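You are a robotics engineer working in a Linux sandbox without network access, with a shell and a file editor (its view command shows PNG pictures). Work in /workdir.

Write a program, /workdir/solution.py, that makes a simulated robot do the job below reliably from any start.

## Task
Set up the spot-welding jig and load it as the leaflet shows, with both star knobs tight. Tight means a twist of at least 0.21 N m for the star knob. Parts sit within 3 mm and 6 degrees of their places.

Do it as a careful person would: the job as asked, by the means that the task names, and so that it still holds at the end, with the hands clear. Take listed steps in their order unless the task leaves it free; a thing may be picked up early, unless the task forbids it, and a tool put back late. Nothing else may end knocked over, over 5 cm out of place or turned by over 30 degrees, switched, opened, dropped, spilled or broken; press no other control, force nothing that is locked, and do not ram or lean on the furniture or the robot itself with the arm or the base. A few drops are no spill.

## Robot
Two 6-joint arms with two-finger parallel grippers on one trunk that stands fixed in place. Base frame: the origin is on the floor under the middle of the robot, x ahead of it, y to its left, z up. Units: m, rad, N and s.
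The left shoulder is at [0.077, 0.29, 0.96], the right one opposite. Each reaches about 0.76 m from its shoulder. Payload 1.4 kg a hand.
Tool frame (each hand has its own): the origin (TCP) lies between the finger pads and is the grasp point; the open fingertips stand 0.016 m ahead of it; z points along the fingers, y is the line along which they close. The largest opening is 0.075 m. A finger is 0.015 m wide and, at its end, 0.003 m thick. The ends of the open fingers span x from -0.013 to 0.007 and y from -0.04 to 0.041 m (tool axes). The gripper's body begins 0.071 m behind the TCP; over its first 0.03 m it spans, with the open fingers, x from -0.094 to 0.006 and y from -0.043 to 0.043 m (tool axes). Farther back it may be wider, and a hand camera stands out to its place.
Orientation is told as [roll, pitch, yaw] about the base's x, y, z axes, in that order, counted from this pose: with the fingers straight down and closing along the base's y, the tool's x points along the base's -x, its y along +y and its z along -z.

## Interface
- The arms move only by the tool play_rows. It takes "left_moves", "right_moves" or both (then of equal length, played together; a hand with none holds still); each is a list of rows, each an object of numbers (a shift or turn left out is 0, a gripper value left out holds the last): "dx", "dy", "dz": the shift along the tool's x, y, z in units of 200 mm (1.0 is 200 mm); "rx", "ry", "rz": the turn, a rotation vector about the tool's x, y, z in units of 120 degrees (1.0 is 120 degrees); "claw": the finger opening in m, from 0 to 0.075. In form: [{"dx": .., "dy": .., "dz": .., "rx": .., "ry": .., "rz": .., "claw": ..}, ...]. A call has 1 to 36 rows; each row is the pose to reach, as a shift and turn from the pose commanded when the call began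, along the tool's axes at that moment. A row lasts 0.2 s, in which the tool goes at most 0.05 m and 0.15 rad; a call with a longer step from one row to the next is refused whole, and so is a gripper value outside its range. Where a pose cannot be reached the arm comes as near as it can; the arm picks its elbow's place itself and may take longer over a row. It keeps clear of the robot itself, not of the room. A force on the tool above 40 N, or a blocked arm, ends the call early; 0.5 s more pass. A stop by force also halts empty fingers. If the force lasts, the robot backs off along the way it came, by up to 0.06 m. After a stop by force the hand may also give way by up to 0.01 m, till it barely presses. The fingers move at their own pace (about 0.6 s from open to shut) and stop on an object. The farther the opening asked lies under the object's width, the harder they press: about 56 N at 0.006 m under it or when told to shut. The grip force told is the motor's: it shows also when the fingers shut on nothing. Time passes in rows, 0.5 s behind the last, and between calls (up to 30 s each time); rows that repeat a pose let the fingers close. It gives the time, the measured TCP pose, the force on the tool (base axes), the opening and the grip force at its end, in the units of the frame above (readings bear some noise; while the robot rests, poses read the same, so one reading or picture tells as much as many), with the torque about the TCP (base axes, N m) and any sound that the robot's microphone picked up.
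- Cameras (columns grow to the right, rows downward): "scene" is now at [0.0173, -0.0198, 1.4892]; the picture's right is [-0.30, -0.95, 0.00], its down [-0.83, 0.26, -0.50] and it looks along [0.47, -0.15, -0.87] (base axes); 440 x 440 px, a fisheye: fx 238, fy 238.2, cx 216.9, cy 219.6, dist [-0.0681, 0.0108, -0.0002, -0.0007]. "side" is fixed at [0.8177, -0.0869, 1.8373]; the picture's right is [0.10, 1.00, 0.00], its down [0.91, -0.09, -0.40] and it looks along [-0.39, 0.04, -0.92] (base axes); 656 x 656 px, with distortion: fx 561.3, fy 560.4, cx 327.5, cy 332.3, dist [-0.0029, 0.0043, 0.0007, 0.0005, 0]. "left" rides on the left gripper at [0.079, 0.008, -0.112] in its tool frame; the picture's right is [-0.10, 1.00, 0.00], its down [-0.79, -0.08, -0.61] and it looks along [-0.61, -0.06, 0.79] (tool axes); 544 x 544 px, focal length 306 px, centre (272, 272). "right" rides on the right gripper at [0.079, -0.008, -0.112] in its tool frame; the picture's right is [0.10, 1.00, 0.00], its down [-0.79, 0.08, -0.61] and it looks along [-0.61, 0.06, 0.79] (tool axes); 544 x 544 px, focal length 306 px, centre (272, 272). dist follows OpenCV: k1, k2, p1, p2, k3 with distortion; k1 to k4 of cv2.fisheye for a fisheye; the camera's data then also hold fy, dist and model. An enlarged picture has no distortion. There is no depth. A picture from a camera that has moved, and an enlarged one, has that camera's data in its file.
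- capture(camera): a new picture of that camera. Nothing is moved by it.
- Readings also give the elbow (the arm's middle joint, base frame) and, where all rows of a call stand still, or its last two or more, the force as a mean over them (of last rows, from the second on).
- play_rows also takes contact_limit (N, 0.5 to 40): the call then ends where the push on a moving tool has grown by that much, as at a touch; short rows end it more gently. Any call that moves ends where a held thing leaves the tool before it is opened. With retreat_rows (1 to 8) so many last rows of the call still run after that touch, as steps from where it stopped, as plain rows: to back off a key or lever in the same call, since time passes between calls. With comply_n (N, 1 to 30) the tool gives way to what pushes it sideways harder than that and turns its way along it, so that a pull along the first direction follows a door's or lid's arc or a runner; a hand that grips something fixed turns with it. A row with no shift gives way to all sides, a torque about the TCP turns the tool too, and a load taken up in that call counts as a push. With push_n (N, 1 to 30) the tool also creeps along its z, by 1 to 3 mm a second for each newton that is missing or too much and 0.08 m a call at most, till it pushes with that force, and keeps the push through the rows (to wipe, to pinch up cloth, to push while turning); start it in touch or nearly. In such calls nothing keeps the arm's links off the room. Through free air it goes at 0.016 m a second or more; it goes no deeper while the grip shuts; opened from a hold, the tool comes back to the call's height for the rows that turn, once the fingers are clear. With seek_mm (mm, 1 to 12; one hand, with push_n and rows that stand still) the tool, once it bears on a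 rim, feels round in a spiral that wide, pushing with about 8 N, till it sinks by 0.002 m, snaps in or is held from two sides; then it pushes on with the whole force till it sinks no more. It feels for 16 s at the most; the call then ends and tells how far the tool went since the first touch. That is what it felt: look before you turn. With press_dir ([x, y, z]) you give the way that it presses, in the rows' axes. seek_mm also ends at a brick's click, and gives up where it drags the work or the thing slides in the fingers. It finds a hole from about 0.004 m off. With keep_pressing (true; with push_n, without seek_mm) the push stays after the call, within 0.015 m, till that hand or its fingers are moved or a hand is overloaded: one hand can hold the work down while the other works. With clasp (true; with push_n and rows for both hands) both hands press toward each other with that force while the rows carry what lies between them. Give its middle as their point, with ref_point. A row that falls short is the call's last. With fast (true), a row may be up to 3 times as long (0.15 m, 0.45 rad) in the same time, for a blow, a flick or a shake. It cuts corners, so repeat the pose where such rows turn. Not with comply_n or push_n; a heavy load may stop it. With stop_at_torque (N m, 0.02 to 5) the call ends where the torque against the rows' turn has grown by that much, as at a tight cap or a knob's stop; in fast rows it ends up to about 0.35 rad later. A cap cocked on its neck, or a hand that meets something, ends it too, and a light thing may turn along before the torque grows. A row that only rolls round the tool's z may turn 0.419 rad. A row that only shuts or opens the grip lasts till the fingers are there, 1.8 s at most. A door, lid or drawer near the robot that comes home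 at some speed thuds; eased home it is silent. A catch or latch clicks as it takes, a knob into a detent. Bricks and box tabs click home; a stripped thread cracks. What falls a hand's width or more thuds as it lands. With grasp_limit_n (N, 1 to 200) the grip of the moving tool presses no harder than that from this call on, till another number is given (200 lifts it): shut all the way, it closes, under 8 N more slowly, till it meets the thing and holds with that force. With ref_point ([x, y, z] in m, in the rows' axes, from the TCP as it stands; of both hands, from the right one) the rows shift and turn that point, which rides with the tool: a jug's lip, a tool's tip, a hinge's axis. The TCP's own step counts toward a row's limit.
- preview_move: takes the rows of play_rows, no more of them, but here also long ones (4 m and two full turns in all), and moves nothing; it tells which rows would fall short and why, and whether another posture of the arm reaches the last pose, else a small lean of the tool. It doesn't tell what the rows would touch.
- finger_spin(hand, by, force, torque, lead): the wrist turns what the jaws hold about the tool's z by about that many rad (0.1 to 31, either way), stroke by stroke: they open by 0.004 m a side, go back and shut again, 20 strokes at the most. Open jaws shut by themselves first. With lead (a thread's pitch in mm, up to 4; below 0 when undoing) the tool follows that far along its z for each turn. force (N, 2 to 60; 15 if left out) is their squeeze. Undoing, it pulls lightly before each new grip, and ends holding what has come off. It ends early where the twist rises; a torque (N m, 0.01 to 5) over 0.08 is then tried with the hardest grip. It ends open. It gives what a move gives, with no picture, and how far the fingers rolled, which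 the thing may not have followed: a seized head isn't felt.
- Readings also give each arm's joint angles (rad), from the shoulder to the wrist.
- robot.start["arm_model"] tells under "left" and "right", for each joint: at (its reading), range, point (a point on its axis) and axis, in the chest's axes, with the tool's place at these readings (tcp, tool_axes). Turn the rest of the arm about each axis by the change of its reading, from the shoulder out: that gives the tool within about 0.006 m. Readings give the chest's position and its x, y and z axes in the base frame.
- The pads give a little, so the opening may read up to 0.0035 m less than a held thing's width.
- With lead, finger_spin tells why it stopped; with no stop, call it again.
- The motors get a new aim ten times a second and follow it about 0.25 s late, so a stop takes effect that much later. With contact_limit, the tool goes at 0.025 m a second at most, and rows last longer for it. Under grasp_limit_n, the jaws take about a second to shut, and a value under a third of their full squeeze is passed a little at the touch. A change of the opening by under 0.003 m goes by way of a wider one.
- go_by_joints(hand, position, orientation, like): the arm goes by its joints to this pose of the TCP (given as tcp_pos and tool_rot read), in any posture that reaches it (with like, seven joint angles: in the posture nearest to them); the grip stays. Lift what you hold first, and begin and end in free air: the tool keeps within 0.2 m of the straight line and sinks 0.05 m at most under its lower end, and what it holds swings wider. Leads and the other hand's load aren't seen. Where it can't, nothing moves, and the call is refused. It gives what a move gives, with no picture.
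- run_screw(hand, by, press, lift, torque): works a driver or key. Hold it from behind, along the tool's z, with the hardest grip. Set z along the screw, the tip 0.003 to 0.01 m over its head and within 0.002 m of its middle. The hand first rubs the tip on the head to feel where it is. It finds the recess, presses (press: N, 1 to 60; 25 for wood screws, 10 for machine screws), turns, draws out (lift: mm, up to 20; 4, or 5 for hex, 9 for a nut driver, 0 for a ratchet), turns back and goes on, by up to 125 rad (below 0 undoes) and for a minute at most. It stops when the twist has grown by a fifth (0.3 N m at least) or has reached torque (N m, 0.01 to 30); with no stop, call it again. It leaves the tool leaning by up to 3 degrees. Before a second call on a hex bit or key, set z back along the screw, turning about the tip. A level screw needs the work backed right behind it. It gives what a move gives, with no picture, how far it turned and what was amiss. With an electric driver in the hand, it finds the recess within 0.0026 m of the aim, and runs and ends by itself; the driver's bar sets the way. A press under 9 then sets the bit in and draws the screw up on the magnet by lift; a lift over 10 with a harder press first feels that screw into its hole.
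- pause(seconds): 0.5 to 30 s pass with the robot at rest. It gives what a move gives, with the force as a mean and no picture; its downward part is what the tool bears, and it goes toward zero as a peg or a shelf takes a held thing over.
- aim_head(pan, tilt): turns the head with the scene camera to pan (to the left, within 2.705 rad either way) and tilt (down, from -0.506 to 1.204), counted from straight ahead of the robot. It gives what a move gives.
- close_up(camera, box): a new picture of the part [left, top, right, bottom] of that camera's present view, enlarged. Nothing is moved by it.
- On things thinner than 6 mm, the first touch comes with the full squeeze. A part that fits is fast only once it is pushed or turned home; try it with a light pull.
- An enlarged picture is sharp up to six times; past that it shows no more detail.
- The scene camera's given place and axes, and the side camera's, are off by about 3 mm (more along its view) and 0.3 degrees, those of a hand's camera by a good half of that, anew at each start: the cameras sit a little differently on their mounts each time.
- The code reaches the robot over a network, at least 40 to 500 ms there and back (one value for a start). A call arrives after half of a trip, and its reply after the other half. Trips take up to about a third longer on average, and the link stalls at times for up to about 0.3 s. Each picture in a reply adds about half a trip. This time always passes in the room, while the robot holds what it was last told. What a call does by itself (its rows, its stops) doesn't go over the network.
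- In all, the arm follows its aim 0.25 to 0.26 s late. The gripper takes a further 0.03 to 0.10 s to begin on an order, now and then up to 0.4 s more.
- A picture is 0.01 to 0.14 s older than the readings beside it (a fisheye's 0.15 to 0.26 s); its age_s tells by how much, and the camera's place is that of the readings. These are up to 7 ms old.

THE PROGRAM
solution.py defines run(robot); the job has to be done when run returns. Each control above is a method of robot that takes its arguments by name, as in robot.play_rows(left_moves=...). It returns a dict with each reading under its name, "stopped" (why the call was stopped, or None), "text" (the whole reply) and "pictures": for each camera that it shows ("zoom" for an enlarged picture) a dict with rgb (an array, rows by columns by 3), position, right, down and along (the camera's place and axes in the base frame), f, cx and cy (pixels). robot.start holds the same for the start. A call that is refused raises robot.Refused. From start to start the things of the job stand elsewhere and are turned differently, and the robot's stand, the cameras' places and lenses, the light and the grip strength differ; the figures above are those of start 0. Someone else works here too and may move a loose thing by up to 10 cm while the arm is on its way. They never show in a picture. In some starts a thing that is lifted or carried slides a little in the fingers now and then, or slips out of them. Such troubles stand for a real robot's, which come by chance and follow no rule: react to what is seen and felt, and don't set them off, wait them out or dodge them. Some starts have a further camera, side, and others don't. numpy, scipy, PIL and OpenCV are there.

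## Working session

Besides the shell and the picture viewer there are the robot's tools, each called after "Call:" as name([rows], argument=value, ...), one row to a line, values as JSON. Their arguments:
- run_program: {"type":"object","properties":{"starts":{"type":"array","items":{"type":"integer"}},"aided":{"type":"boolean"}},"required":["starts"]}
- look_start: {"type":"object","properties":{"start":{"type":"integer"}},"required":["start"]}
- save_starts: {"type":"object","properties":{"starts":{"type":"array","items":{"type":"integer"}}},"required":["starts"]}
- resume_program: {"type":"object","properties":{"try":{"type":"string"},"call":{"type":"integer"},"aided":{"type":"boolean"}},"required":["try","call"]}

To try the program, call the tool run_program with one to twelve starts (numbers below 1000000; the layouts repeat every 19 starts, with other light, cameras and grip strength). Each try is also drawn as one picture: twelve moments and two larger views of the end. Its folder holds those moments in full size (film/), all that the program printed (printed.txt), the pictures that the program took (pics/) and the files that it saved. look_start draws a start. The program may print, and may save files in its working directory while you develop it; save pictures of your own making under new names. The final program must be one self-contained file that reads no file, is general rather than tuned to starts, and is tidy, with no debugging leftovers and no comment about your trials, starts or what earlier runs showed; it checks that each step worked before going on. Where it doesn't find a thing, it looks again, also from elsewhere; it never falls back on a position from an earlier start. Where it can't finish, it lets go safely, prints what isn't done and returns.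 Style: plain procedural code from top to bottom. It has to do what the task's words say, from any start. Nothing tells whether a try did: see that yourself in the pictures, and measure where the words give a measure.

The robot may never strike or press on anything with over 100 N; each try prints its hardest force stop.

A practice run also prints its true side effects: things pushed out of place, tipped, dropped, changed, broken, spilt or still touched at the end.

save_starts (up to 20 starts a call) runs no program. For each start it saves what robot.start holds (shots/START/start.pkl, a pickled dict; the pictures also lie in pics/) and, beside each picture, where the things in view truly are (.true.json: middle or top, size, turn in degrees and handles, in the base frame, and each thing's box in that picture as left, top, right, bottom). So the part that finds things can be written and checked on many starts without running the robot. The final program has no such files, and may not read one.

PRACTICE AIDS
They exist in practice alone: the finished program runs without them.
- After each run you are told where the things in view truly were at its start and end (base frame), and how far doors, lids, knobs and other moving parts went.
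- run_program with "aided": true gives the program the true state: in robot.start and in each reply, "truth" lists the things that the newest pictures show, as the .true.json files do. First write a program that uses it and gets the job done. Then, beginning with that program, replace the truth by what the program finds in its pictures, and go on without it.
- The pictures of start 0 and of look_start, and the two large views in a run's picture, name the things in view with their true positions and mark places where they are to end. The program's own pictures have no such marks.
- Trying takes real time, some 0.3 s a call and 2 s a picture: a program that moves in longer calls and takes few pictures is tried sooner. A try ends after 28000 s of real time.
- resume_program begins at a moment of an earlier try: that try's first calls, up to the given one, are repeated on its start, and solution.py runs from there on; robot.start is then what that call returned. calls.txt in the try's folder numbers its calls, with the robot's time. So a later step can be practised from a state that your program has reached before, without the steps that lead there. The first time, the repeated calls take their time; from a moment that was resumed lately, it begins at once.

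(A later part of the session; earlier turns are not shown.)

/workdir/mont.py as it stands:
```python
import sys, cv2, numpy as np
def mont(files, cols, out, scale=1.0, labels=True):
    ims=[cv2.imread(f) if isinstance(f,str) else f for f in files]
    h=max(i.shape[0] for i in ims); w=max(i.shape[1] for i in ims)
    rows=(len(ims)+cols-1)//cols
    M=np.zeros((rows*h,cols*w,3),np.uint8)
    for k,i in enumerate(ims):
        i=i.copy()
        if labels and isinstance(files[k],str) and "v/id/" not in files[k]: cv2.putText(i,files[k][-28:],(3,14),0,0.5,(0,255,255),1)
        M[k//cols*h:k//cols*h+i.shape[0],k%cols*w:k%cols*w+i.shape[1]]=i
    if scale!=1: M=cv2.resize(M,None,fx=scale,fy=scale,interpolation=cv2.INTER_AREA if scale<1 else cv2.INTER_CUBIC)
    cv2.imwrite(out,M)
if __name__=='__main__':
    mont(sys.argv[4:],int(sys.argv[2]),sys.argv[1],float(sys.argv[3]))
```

```bash
cd /workdir; cp solution.py old/solution_026.py; ls runs/026_start1008 runs/026_start1008/film | head -30; ls runs/026_start1008/pics | wc -l; ls runs/026_start1008/pics | grep png | sort -n | tail -60 | tr '\n' ' '; awk '{printf "%s:%s ",$1,substr($4,1,4)}' runs/026_start1008/calls.txt | cut -c 900-
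```

```text
runs/026_start1008:
calls.txt
film
film.png
pics
printed.txt
solution.py

runs/026_start1008/film:
00_0s.png
01_28s.png
02_60s.png
03_79s.png
04_118s.png
05_141s.png
06_176s.png
07_222s.png
08_279s.png
09_333s.png
10_421s.png
11_486s.png
238
184_zoom.png 185_zoom.png 186_zoom.png 187_zoom.png 188_zoom.png 189_zoom.png 193_left.png 195_zoom.png 196_zoom.png 197_zoom.png 198_zoom.png 199_zoom.png 201_zoom.png 202_zoom.png 203_zoom.png 206_left.png 208_zoom.png 209_zoom.png 210_zoom.png 211_zoom.png 212_zoom.png 214_zoom.png 215_zoom.png 216_zoom.png 220_left.png 224_zoom.png 225_zoom.png 226_zoom.png 227_zoom.png 228_zoom.png 229_zoom.png 230_zoom.png 231_zoom.png 234_left.png 237_zoom.png 238_zoom.png 239_zoom.png 240_zoom.png 241_zoom.png 242_zoom.png 243_zoom.png 244_zoom.png 249_left.png 252_zoom.png 253_zoom.png 254_zoom.png 255_zoom.png 256_zoom.png 257_zoom.png 258_zoom.png 259_zoom.png 263_left.png 265_zoom.png 266_zoom.png 267_zoom.png 268_zoom.png 269_zoom.png 270_zoom.png 271_zoom.png 272_zoom.png  113:capt 114:play 115:play 116:paus 117:capt 118:play 119:play 120:play 121:play 122:play 123:play 124:paus 125:capt 126:play 127:clos 128:clos 129:clos 130:clos 131:play 132:paus 133:capt 134:play 135:play 136:play 137:play 138:paus 139:capt 140:play 141:play 142:paus 143:capt 144:play 145:play 146:play 147:play 148:play 149:paus 150:capt 151:play 152:clos 153:clos 154:clos 155:clos 156:clos 157:clos 158:clos 159:clos 160:play 161:paus 162:capt 163:play 164:clos 165:clos 166:clos 167:clos 168:clos 169:clos 170:clos 171:clos 172:play 173:paus 174:capt 175:play 176:clos 177:clos 178:clos 179:clos 180:clos 181:clos 182:clos 183:clos 184:play 185:play 186:paus 187:capt 188:play 189:play 190:clos 191:clos 192:clos 193:clos 194:clos 195:clos 196:clos 197:clos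 198:play 199:paus 200:capt 201:play 202:clos 203:clos 204:clos 205:clos 206:clos 207:clos 208:clos 209:clos 210:play 211:play 212:paus 213:capt 214:play 215:play 216:clos 217:clos 218:clos 219:clos 220:clos 221:clos 222:clos 223:clos 224:play 225:paus 226:capt 227:play 228:clos 229:clos 230:clos 231:clos 232:clos 233:clos 234:clos 235:clos 
```

View /workdir/runs/026_start1008/film.png

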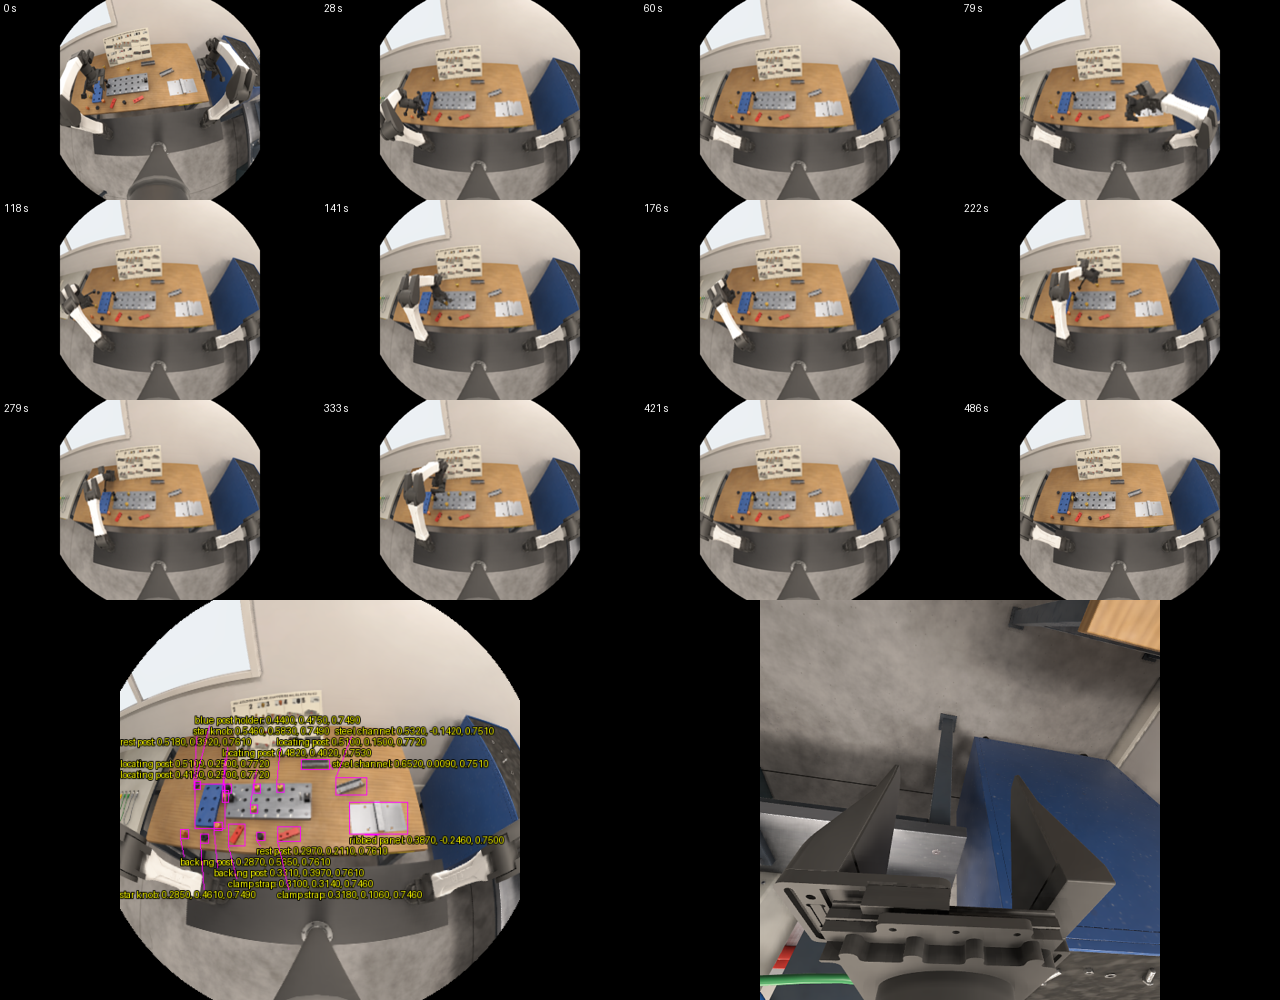

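```bash
cd /workdir; cmp solution.py old/solution_026.py && echo same; wc -l solution.py src/*; ls runs/026_start1008 runs/026_start1008/pics | head -120; cat runs/026_start1008/printed.txt
```

```text
same
  1909 solution.py
    90 src/p1_geom.py
   152 src/p2_shapes.py
   195 src/p3_vision.py
   284 src/p4_arm.py
   302 src/p5_survey.py
   263 src/p6_plan.py
   623 src/p7_act.py
  3818 total
runs/026_start1008:
calls.txt
film
film.png
pics
printed.txt
solution.py

runs/026_start1008/pics:
000_left.json
000_left.png
000_right.json
000_right.png
000_scene.json
000_scene.png
000_side.json
000_side.png
005_zoom.json
005_zoom.png
006_zoom.json
006_zoom.png
007_zoom.json
007_zoom.png
008_zoom.json
008_zoom.png
009_zoom.json
009_zoom.png
010_zoom.json
010_zoom.png
011_zoom.json
011_zoom.png
012_zoom.json
012_zoom.png
016_left.json
016_left.png
020_left.json
020_left.png
024_left.json
024_left.png
028_left.json
028_left.png
032_left.json
032_left.png
040_right.json
040_right.png
044_right.json
044_right.png
047_right.json
047_right.png
052_right.json
052_right.png
056_right.json
056_right.png
060_zoom.json
060_zoom.png
061_zoom.json
061_zoom.png
062_zoom.json
062_zoom.png
063_zoom.json
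063_zoom.png
067_left.json
067_left.png
073_left.json
073_left.png
078_left.json
078_left.png
089_left.json
089_left.png
092_zoom.json
092_zoom.png
093_zoom.json
093_zoom.png
094_zoom.json
094_zoom.png
095_zoom.json
095_zoom.png
099_left.json
099_left.png
106_left.json
106_left.png
114_zoom.json
114_zoom.png
115_zoom.json
115_zoom.png
116_zoom.json
116_zoom.png
117_zoom.json
117_zoom.png
121_left.json
121_left.png
123_zoom.json
123_zoom.png
124_zoom.json
124_zoom.png
125_zoom.json
125_zoom.png
126_zoom.json
126_zoom.png
131_left.json
131_left.png
138_left.json
138_left.png
142_left.json
142_left.png
151_left.json
151_left.png
154_zoom.json
154_zoom.png
155_zoom.json
155_zoom.png
156_zoom.json
156_zoom.png
157_zoom.json
157_zoom.png
160_left.json
160_left.png
167_left.json
167_left.png
172_left.json
Not done: gold, copper, black, panel, channel, strap, knob
```

```bash
cd /workdir; sed -n 1,260p runs/026_start1008/calls.txt | cut -c1-150
```

```text
1 1.2 s aim_head
2 4.0 s play_rows
3 6.8 s play_rows
4 6.8 s close_up
5 7.0 s close_up
6 7.1 s close_up
7 7.2 s close_up
8 9.2 s close_up
9 9.3 s close_up
10 9.4 s close_up
11 9.5 s close_up
12 22.2 s play_rows
13 23.3 s pause
14 23.3 s capture
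15 28.4 s play_rows
16 29.5 s pause
17 29.6 s capture
18 37.8 s play_rows
19 38.9 s pause
20 38.9 s capture
21 44.7 s play_rows
22 45.8 s pause
23 45.9 s capture
24 52.1 s play_rows
25 53.1 s pause
26 53.2 s capture
27 60.0 s play_rows
28 67.9 s play_rows
29 71.9 s play_rows
30 72.9 s pause
31 73.0 s capture
32 77.6 s play_rows
33 78.7 s pause
34 78.8 s capture
35 82.3 s play_rows
36 83.4 s pause
37 83.5 s capture
38 91.5 s play_rows
39 92.4 s play_rows
40 93.5 s pause
41 93.6 s capture
42 100.0 s play_rows
43 101.1 s pause
44 101.2 s capture
45 109.2 s play_rows
46 111.0 s play_rows
47 111.1 s close_up
48 111.2 s close_up
49 111.3 s close_up
50 111.4 s close_up
51 118.3 s play_rows
52 119.4 s pause
53 119.5 s capture
54 123.3 s play_rows
55 125.1 s play_rows
56 127.5 s play_rows
57 128.6 s pause
58 128.6 s capture
59 133.2 s play_rows
60 135.2 s play_rows
61 136.3 s pause
62 136.4 s capture
63 138.6 s play_rows
64 140.8 s play_rows
65 142.9 s play_rows
66 146.1 s play_rows
67 146.9 s play_rows
68 148.3 s play_rows
69 150.7 s play_rows
70 151.8 s pause
71 151.8 s capture
72 158.3 s play_rows
73 158.4 s close_up
74 158.5 s close_up
75 158.6 s close_up
76 158.7 s close_up
77 167.2 s play_rows
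78 168.3 s pause
79 168.4 s capture
80 172.2 s play_rows
81 174.3 s play_rows
82 176.1 s play_rows
83 178.5 s play_rows
84 179.6 s pause
85 179.7 s capture
86 183.2 s play_rows
87 184.0 s play_rows
88 185.6 s play_rows
89 188.0 s play_rows
90 188.8 s go_by_joints
91 194.8 s play_rows
92 194.9 s close_up
93 195.0 s close_up
94 195.1 s close_up
95 195.2 s close_up
96 202.5 s play_rows
97 203.6 s pause
98 203.7 s capture
99 209.1 s play_rows
100 212.7 s close_up
101 212.8 s close_up
102 213.0 s close_up
103 213.1 s close_up
104 222.1 s play_rows
105 223.1 s play_rows
106 224.2 s pause
107 224.2 s capture
108 228.1 s play_rows
109 230.3 s play_rows
110 232.1 s play_rows
111 234.5 s play_rows
112 235.5 s pause
113 235.6 s capture
114 239.8 s play_rows
115 241.8 s play_rows
116 242.9 s pause
117 242.9 s capture
118 245.2 s play_rows
119 247.3 s play_rows
120 250.6 s play_rows
121 251.3 s play_rows
122 252.9 s play_rows
123 255.3 s play_rows
124 256.4 s pause
125 256.5 s capture
126 263.7 s play_rows
127 263.8 s close_up
128 263.9 s close_up
129 264.1 s close_up
130 264.2 s close_up
131 274.2 s play_rows
132 275.2 s pause
133 275.3 s capture
134 279.1 s play_rows
135 281.3 s play_rows
136 283.1 s play_rows
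137 285.5 s play_rows
138 286.6 s pause
139 286.6 s capture
140 292.7 s play_rows
141 294.6 s play_rows
142 295.7 s pause
143 295.8 s capture
144 298.2 s play_rows
145 301.4 s play_rows
146 302.4 s play_rows
147 303.8 s play_rows
148 306.2 s play_rows
149 307.3 s pause
150 307.4 s capture
151 315.3 s play_rows
152 315.4 s close_up
153 315.5 s close_up
154 315.6 s close_up
155 315.8 s close_up
156 322.9 s close_up
157 323.1 s close_up
158 323.2 s close_up
159 323.3 s close_up
160 331.8 s play_rows
161 332.9 s pause
162 332.9 s capture
163 340.8 s play_rows
164 343.9 s close_up
165 344.0 s close_up
166 344.1 s close_up
167 344.3 s close_up
168 350.4 s close_up
169 350.5 s close_up
170 350.7 s close_up
171 350.8 s close_up
172 357.4 s play_rows
173 358.5 s pause
174 358.5 s capture
175 364.0 s play_rows
176 368.4 s close_up
177 368.6 s close_up
178 368.7 s close_up
179 368.8 s close_up
180 376.0 s close_up
181 376.1 s close_up
182 376.2 s close_up
183 376.3 s close_up
184 384.9 s play_rows
185 386.5 s play_rows
186 387.6 s pause
187 387.6 s capture
188 395.5 s play_rows
189 396.9 s play_rows
190 401.6 s close_up
191 401.7 s close_up
192 401.9 s close_up
193 402.0 s close_up
194 407.4 s close_up
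195 407.5 s close_up
196 407.6 s close_up
197 407.8 s close_up
198 414.1 s play_rows
199 415.2 s pause
200 415.2 s capture
201 420.7 s play_rows
202 426.0 s close_up
203 426.1 s close_up
204 426.2 s close_up
205 426.3 s close_up
206 432.4 s close_up
207 432.5 s close_up
208 432.6 s close_up
209 432.7 s close_up
210 441.5 s play_rows
211 442.9 s play_rows
212 443.9 s pause
213 444.0 s capture
214 452.0 s play_rows
215 453.4 s play_rows
216 456.8 s close_up
217 456.9 s close_up
218 457.0 s close_up
219 457.1 s close_up
220 463.9 s close_up
221 464.0 s close_up
222 464.1 s close_up
223 464.2 s close_up
224 470.3 s play_rows
225 471.4 s pause
226 471.5 s capture
227 476.8 s play_rows
228 480.2 s close_up
229 480.4 s close_up
230 480.5 s close_up
231 480.6 s close_up
232 485.1 s close_up
233 485.3 s close_up
234 485.4 s close_up
235 485.5 s close_up
```

```bash
cd /workdir; ls runs/026_start1008/pics/*left.png | tr '\n' ' '; P=runs/026_start1008/pics; python3 mont.py v/a.png 4 0.7 $P/099_left.png $P/106_left.png $P/121_left.png $P/131_left.png $P/138_left.png $P/142_left.png $P/193_left.png $P/206_left.png $P/220_left.png $P/234_left.png $P/249_left.png $P/263_left.png
```

```text
runs/026_start1008/pics/000_left.png runs/026_start1008/pics/016_left.png runs/026_start1008/pics/020_left.png runs/026_start1008/pics/024_left.png runs/026_start1008/pics/028_left.png runs/026_start1008/pics/032_left.png runs/026_start1008/pics/067_left.png runs/026_start1008/pics/073_left.png runs/026_start1008/pics/078_left.png runs/026_start1008/pics/089_left.png runs/026_start1008/pics/099_left.png runs/026_start1008/pics/106_left.png runs/026_start1008/pics/121_left.png runs/026_start1008/pics/131_left.png runs/026_start1008/pics/138_left.png runs/026_start1008/pics/142_left.png runs/026_start1008/pics/151_left.png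 runs/026_start1008/pics/160_left.png runs/026_start1008/pics/167_left.png runs/026_start1008/pics/172_left.png runs/026_start1008/pics/179_left.png runs/026_start1008/pics/193_left.png runs/026_start1008/pics/206_left.png runs/026_start1008/pics/220_left.png runs/026_start1008/pics/234_left.png runs/026_start1008/pics/249_left.png runs/026_start1008/pics/263_left.png 
```

View /workdir/v/a.png

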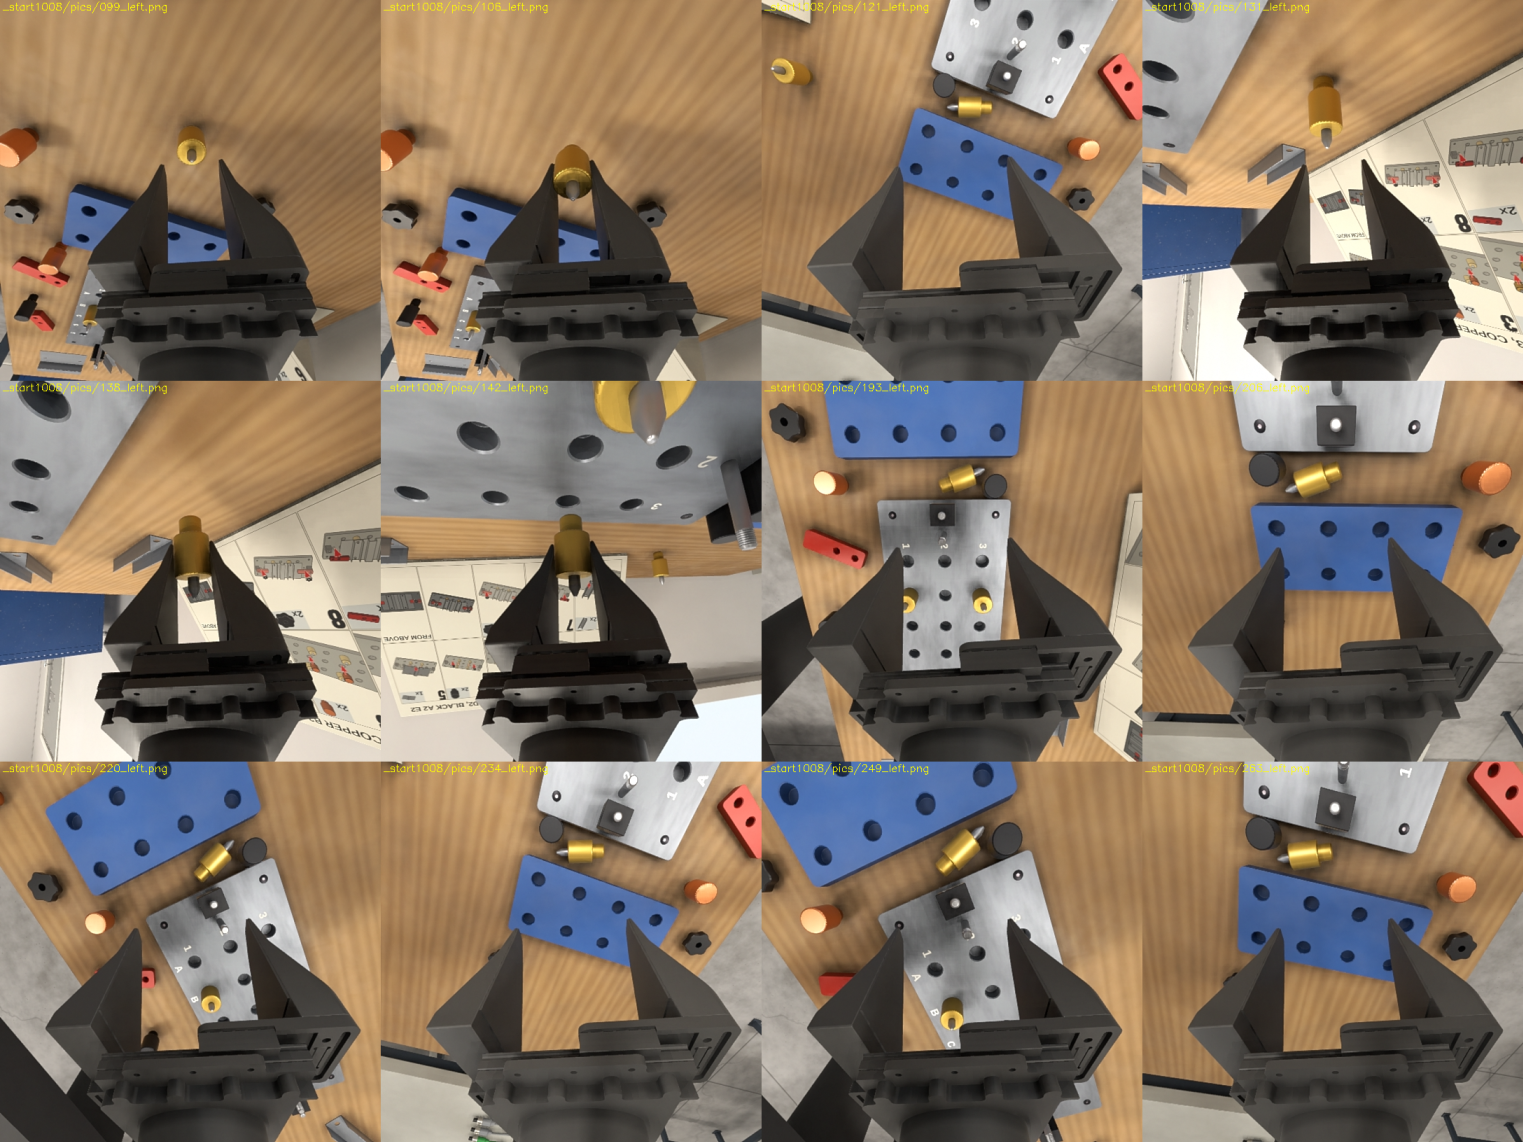

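```bash
cd /workdir; cat src/p6_plan.py
```

```text
# ---------------------------------------------------------------- planning grasps and hops

HOVER = 45 * MM
FINGER_ROOM = 6.5 * MM
LOBE = 60 * DEG
KNOB_SEAT = 41.2 * MM
KNOB_TRAVEL = 7.8 * MM
PITCHES = (-30, -20, -10, 0, 10, 20, 27, 34, 40, 44, 47, 50, 53, 56, 60)


def finger_skin(gap):
    points = []
    for z in (16.5, 12, 7, 1, -6, -14, -23, -33, -45, -58):
        far = min(-3 - 0.72 * (16.5 - z), -7.5)
        ys = gap / MM / 2 + np.array([0, 3.5 + max(0, 6 - z) / 3])
        points.append(patch(np.linspace(far, 7.5, int((7.5 - far) / 8) + 2), np.r_[ys, -ys], z))
    return np.vstack(points) * MM


def body_skin(arm, gap):
    half = max(45, gap / MM / 2 + 28)
    rail = patch(np.linspace(-94, 8, 6), np.linspace(-half, half, 6), (-69, -95))
    motor = drum(-44, 0, [(38, -125), (38, -160), (45, -200), (45, -240)], 10)
    camera = apply(arm.mount, patch((-23, -8, 8, 23), (-11, 11), (-37, -20, -3)) * MM)
    return np.vstack([rail * MM, patch(-90, (-30, 0, 30), -52) * MM, motor * MM, camera])


def with_things(heights, items):
    heights = heights.copy()
    for sh, T in items:
        for hull, faces in zip(sh.hulls, placed(sh.solids, T)):
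            cells = cell(apply(T, hull))
            area = tuple(slice(max(i.min() - 1, 0), min(i.max() + 2, n)) for i, n in zip(cells, MAP_SIZE))
            xy = np.mgrid[area].transpose(1, 2, 0) * CELL + MAP_CORNER
            up = np.where(np.abs(faces[:, 2]) < 1e-3, 1e-3, faces[:, 2])
            z = (MM - faces[:, 3] - xy @ faces[:, :2].T) / up
            top, bottom = z[..., up > 0].min(-1), z[..., up < 0].max(-1)
            heights[area] = np.maximum(heights[area], (top > bottom) * (top - MM - job.table))
    return heights


def map_heights(parts, target=None, strange=True):
    """The heights over the table of the jig, these parts, strange things and the robot, widened by several margins.

    The part that is to be gripped counts for all margins but 0.
    """
    around = with_things(job.strange * np.float32(strange), things(parts))
    heights = with_things(around, [(target.shape, target.T)] if target else [])
    heights[:72, 350:650] = heights[:80, 410:590] = 2 * TALL
    for arm in job.arms:
        cv2.circle(heights, [int(i) for i in cell(arm.base)[::-1]], 45, 2 * TALL, -1)
    job.heights = {0: around, **{margin: cv2.dilate(heights, disc(margin / 2)) for margin in (2, 6, 10, 20)}}


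def clearance(poses, points, margin):
    """For each pose, the least height of these points over what lies within the margin."""
    world = apply(poses.astype(np.float32), points.astype(np.float32))
    return (world[..., 2] - job.heights[margin][cell(world)]).min(-1) - job.table


def tip_depth(pitch):
    return (16.5 * np.cos(pitch) + 7.5 * abs(np.sin(pitch))) * MM


def make_grasp(G, width, cost, odd=False):
    """G is the tool's pose on the part. An odd grasp serves only to get the part to a better place."""
    return Record(G=G, width=width * MM, cost=cost, odd=odd, slants=[])


def usual_grasps(kind):
    """Ways to hold a part that rests as it should, each with ways to come at it aslant.

    A part that is taken aslant tips over to the pads as they close.
    """
    if kind in POSTS:
        spots = [(28, a) for a in PITCHES + (-120, -110, -90, -70, -60, -34, 70, 90, 110, 120)]
        spots += [(35, a) for a in PITCHES[-6:]]
        return [make_grasp(tool_pose(Z * z * MM, 0, a * DEG) @ frame(-Z * 9 * MM), 25, (-70 < a < -5) + (z > 30) / 2)
                for z, a in spots]
    faces = {"knob": [(0, 31, 4, 18, 20), (0, 31, 7, 18, 0), (0, 31, 10, 18, 0)],
             "strap": [(0, 26, 2.5, 12, 14)], "panel": [(0, 26, 4, 19.3, 0)],
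             "channel": [(0, 35, 3, 21.6, 20), (16.9, 1.2, 7, 21.6, 42), (-16.9, 1.2, 7, 21.6, 42)]}[kind]
    along = {"knob": (0, -3), "strap": (-12, 12, -30, 30), "panel": (0, -25, 25),
             "channel": (0, -25, 25, -48, 48)}[kind]
    grasps, pad = [], patch(np.linspace(-6, 7, 6), 0, np.arange(-8, 17)) * MM
    for x, (y, width, floor, top, most) in [(x, face) for x in along for face in faces]:
        for pitch, flip in [(a * DEG, flip) for a in PITCHES for flip in (0, np.pi)[:1 + (kind == "strap")]]:
            G = tool_pose((0, y * MM, floor * MM + tip_depth(pitch)), flip, pitch)
            touch = apply(G, pad)
            touch = touch[(touch[:, 2] < top * MM) & (touch[:, 2] > 7 * MM * (kind == "knob"))]
            G = frame(X * (x * MM - touch[:, 0].mean())) @ G
            cost = (abs(x) / 2 + floor - 4) if kind == "knob" else ((width < 5) + (x / 40) ** 2) / 2
            grasps.append(make_grasp(G, width, cost, odd=kind == "knob" and floor > 4))
            grasps[-1].slants = [(turn(Z, a * DEG) @ G, 35 * MM, 3) for a in (-20, 20) if kind == "knob"]
            for a, side in [(a, side) for a in np.linspace(0, most, 4)[1:] * DEG for side in (-1, 1) if most]:
                low = 2 + 10 * np.sin(a)
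                span = width * np.cos(a) + (top - low) * np.sin(a)
                tips = (0, y + side * (span * np.cos(a) - width) / 2, low + span * np.sin(a) / 2)
                tip = frame(np.array(tips) * MM) @ turn(X, side * a) @ frame(np.array((0, -y, -floor)) * MM)
                bite = top - low - span * np.sin(a)
                grasps[-1].slants.append((tip @ G, span * MM, 0.7 + a / (15 * DEG) + (7 / bite) ** 2 * (width > 5)))
    return grasps


def odd_grasps(kind):
    """Ways to hold a part from all round, closing along its y or its z."""
    length = 56 if kind == "gold" else 42
    sections = {"knob": [(0, 12.6, 0, 31), (0, 9, 0, 31), (0, 9, 90, 18)],
                "strap": [(x, 6, *side) for x in (0, -26, 26) for side in ((0, 26), (90, 12))],
                "channel": [(x, 11, *side) for x in (0, -40, 40) for side in ((0, 35), (90, 21.6))],
                "panel": [(x, 11, 0, 26) for x in (0, -40, 40)]}.get(
        kind, [(0, 28, 0, 25), (0, 20, 0, 25), (0, 36, 0, 25), (0, 6, 0, 16), (0, length / 2, 90, length)])
    grasps, angles = [], np.arange(0, 360, 10 if kind in POSTS else 20) * DEG
    for x, z, side, width in sections:
        middle, skew = frame(np.array((x, 0, z)) * MM), (15 if side else 28) * DEG
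        for pitch, flip, depth in patch(angles, (0, np.pi), (7, 13)):
            G = turn(X, side * DEG) @ turn(Y, pitch) @ turn(Z, flip) @ frame(-Z * depth * MM)
            grasps.append(make_grasp(middle @ G, width, 2 + abs(x) / 40 + depth / 10 + (width < 17), odd=True))
            grasps[-1].slants = [(middle @ turn(X, a) @ G @ frame(-X * 4 * MM), (width + 10 * abs(a)) * MM, 3)
                                 for a in (0, -skew, skew) if kind in POSTS] + [(middle @ G, (width - 6) * MM, 4)]
    return grasps


def pose_costs(arm, poses, gap, spare=0.0, headroom=5 * MM):
    """How awkward each of these tool poses is; infinite where it is out of reach or touches something."""
    cost = np.full(len(poses), np.inf)
    ok = np.flatnonzero(poses[:, 2, 2] < -0.45)
    if len(ok) == 0:
        return cost
    slack = np.minimum(*(joints_for(arm, lifted(poses[ok], h))[1] for h in (0, headroom)))
    ok, slack = ok[slack > 0.02 + spare], slack[slack > 0.02 + spare]
    if len(ok) == 0:
        return cost
    body, fingers, shut = body_skin(arm, gap), finger_skin(gap), finger_skin(gap - 2 * FINGER_ROOM)
    for points, margin, least in ((body, 10, 4 * MM), (fingers, 2, 0.5 * MM), (shut, 0, 0.5 * MM)):
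        free = clearance(poses[ok], points, margin) > least + spare / 10 * (margin > 2)
        ok, slack = ok[free], slack[free]
    cost[ok] = ((np.arccos(-poses[ok, 2, 2].clip(-1, 1)) / (35 * DEG)) ** 2 + 0.12 / slack.clip(0.02)
                + 1.5 * (clearance(poses[ok], fingers, 6) < 0.5 * MM) + (clearance(poses[ok], body, 20) < 12 * MM))
    for name, T in job.failures:
        miss = np.abs(poses[ok] - T)
        cost[ok] += 3 * (name == arm.name) * (miss[:, :3, 3].max(1) < 0.025) * (miss[:, :3, :3].max((1, 2)) < 0.3)
    return cost


# A part is held for a purpose: to "pick" it up, "stage" it on the table, "tip" it over, "seat" it or "screw" it.

def likenesses(part, purpose):
    """The turns about its own axis that make no odds to a part."""
    turns = 24 if part.kind in POSTS or (part.kind, purpose) == ("knob", "seat") else part.shape.turns
    return turn(Z, np.arange(turns) * 2 * np.pi / turns)


def holding_costs(arm, kind, poses, G, gap, purpose, spare):
    """The costs for a tool that holds a part at these poses. On the jig, it has to come straight down,
    and to be free to turn a knob by a lobe."""
    cost = pose_costs(arm, poses @ G, gap, spare, 30 * MM if purpose == "seat" else 5 * MM)
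    for a in (0, -LOBE / 2, -LOBE) if kind == "knob" and purpose in ("seat", "screw") else ():
        ok = np.isfinite(cost)
        low = frame(np.outer(job.plate[2, 3] + KNOB_SEAT - poses[ok, 2, 3], Z)) @ poses[ok]
        cost[ok] = np.maximum(cost[ok], pose_costs(arm, low @ turn(Z, a) @ G, gap, spare, 15 * MM))
    return cost


def holds(part, places, ways, purpose):
    """For each place of the part and each way to hold it (an arm and a grasp): the least cost, and how to have it."""
    poses = places[:, None] @ likenesses(part, purpose)
    costs, choices, spare = [], [], {"stage": 0.06, "screw": -0.015}.get(purpose, 0)
    for arm, grasp in ways:
        options = [(grasp.G, grasp.width, 0)] + grasp.slants * (purpose == "pick")
        lean = np.abs(poses[..., 2, :3] @ grasp.G[:3, 1])
        most = {"pick": 0.7 if grasp.odd else 0.13, "stage": 0.13, "tip": 0.3 if part.kind in POSTS else 0.9}
        able = lean < most.get(purpose, 0 if grasp.odd else 0.13)
        cost = np.full((len(options),) + able.shape, np.inf)
        for i, (G, span, extra) in enumerate(options):
            cost[i][able] = holding_costs(arm, part.kind, poses[able], G, span + 2 * FINGER_ROOM, purpose, spare)
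            cost[i] += extra + grasp.cost + 3 * lean ** 2
        cost = cost.transpose(1, 0, 2).reshape(len(places), -1)
        costs.append(cost.min(1))
        choices.append((arm, grasp, options, cost.argmin(1)))
    return Record(poses=poses, costs=np.array(costs).T, choices=choices, purpose=purpose)


def chosen(table, place, way):
    arm, grasp, options, best = table.choices[way]
    option, likeness = divmod(best[place], table.poses.shape[1])
    G, span, _ = options[option]
    return Record(arm=arm, grasp=grasp, T=table.poses[place, likeness], G=G, gap=span + 2 * FINGER_ROOM,
                  purpose=table.purpose)


def free_places(part, rests, most, margin=0.018):
    """Poses in which the part could be set down on free table, spread over the arms' reach."""
    sh = part.shape
    room = cv2.distanceTransform(job.top & (job.heights[2] == 0), cv2.DIST_L2, 3) * CELL
    grid = patch(np.arange(0.25, 0.6, 0.015), np.arange(-0.6, 0.61, 0.015), job.table)
    grid = grid[(room[cell(grid)] > np.ptp(sh.corners[:, :2], axis=0).min() / 2 + margin)
                & (np.min([norm(grid[:, :2] - arm.base[:2]) for arm in job.arms], 0) < 0.52)]
    merit = np.minimum(room[cell(grid)], 0.05 + margin) - 0.1 * norm(grid - job.plate[:3, 3])
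    places = []
    for _ in range(min(most, len(grid))):
        spot = grid[merit.argmax()]
        merit[norm(grid - spot) < 0.05] -= 1
        for rest in rests:
            turns = sh.turns if rest[2, 2] > 0.99 else 1
            for yaw in np.arange(0, 359 / turns, 30) * DEG if turns else [0]:
                T = resting(sh, rest, *spot[:2], yaw, job.table)
                if room[cell(apply(T, np.vstack([sh.skin, sh.corners])))].min() > margin:
                    places.append(T)
    return np.array(places).reshape(-1, 4, 4)


def calibrated():
    return [arm for arm in job.arms if len(arm.sightings) >= 3]


def ways_to_hold(grasps):
    return [(arm, grasp) for arm in calibrated() for grasp in grasps]


def plan_hop(part, goals, effort):
    """The first hop of the cheapest way for the part to one of the goals, or None.

    With more effort it may go by way of the table (1), and be taken by an odd grasp or be tipped over (2).
    """
    map_heights(others_than(part), part)
    ways = ways_to_hold(USUAL_GRASPS[part.kind])
    if effort == 2:
        odd = ways_to_hold(ODD_GRASPS[part.kind])
        costs = holds(part, part.T[None], odd, "pick").costs[0]
        ways += [odd[i] for i in np.argsort(costs)[:80] if costs[i] < np.inf]
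    start = holds(part, part.T[None], ways, "pick")
    if np.isinf(start.costs).all():
        return None
    map_heights(others_than(part))
    tables = [(holds(part, goals, ways, "seat"), np.zeros(len(goals)))]
    places = free_places(part, RESTS[part.kind][:1 if part.T[2, 2] > 0.9 else None], 24) if effort else []
    if len(places):
        stage = holds(part, places, ways, "stage")
        onward, ahead = tables[0][0].costs.min(0), np.full(len(places), np.inf)
        for _ in range(3):
            ahead = np.minimum(ahead, (stage.costs + onward).min(1) + 3 + 2 * norm(places[:, :3, 3] - job.plate[:3, 3]))
            onward = np.minimum(onward, (stage.costs + ahead[:, None]).min(0))
        tables.append((stage, ahead))
    totals = [start.costs[0] + table.costs + ahead[:, None] for table, ahead in tables]
    if effort == 2 and min(total.min() for total in totals) == np.inf:
        places = lifted(free_places(part, turn(X, np.array([15, 30, 50, 70, 90, 110, 125]) * DEG), 4, 0.035), 5 * MM)
        places = np.vstack([places] + [places @ turn(Z, np.pi)] * (part.kind == "strap"))
        if len(places):
            tables.append((holds(part, places, ways, "tip"), 10 + 12 * np.arccos(places[:, 2, 2])))
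            totals.append(start.costs[0] + tables[-1][0].costs + tables[-1][1][:, None])
    best = int(np.argmin([total.min() for total in totals]))
    place, way = np.unravel_index(totals[best].argmin(), totals[best].shape)
    if np.isinf(totals[best].min()):
        return None
    return Record(part=part, pick=chosen(start, 0, way), put=chosen(tables[best][0], place, way),
                  cost=totals[best].min())


USUAL_GRASPS = {kind: usual_grasps(kind) for kind in COUNTS if kind != "holder"}
ODD_GRASPS = {kind: odd_grasps(kind) for kind in USUAL_GRASPS}
```

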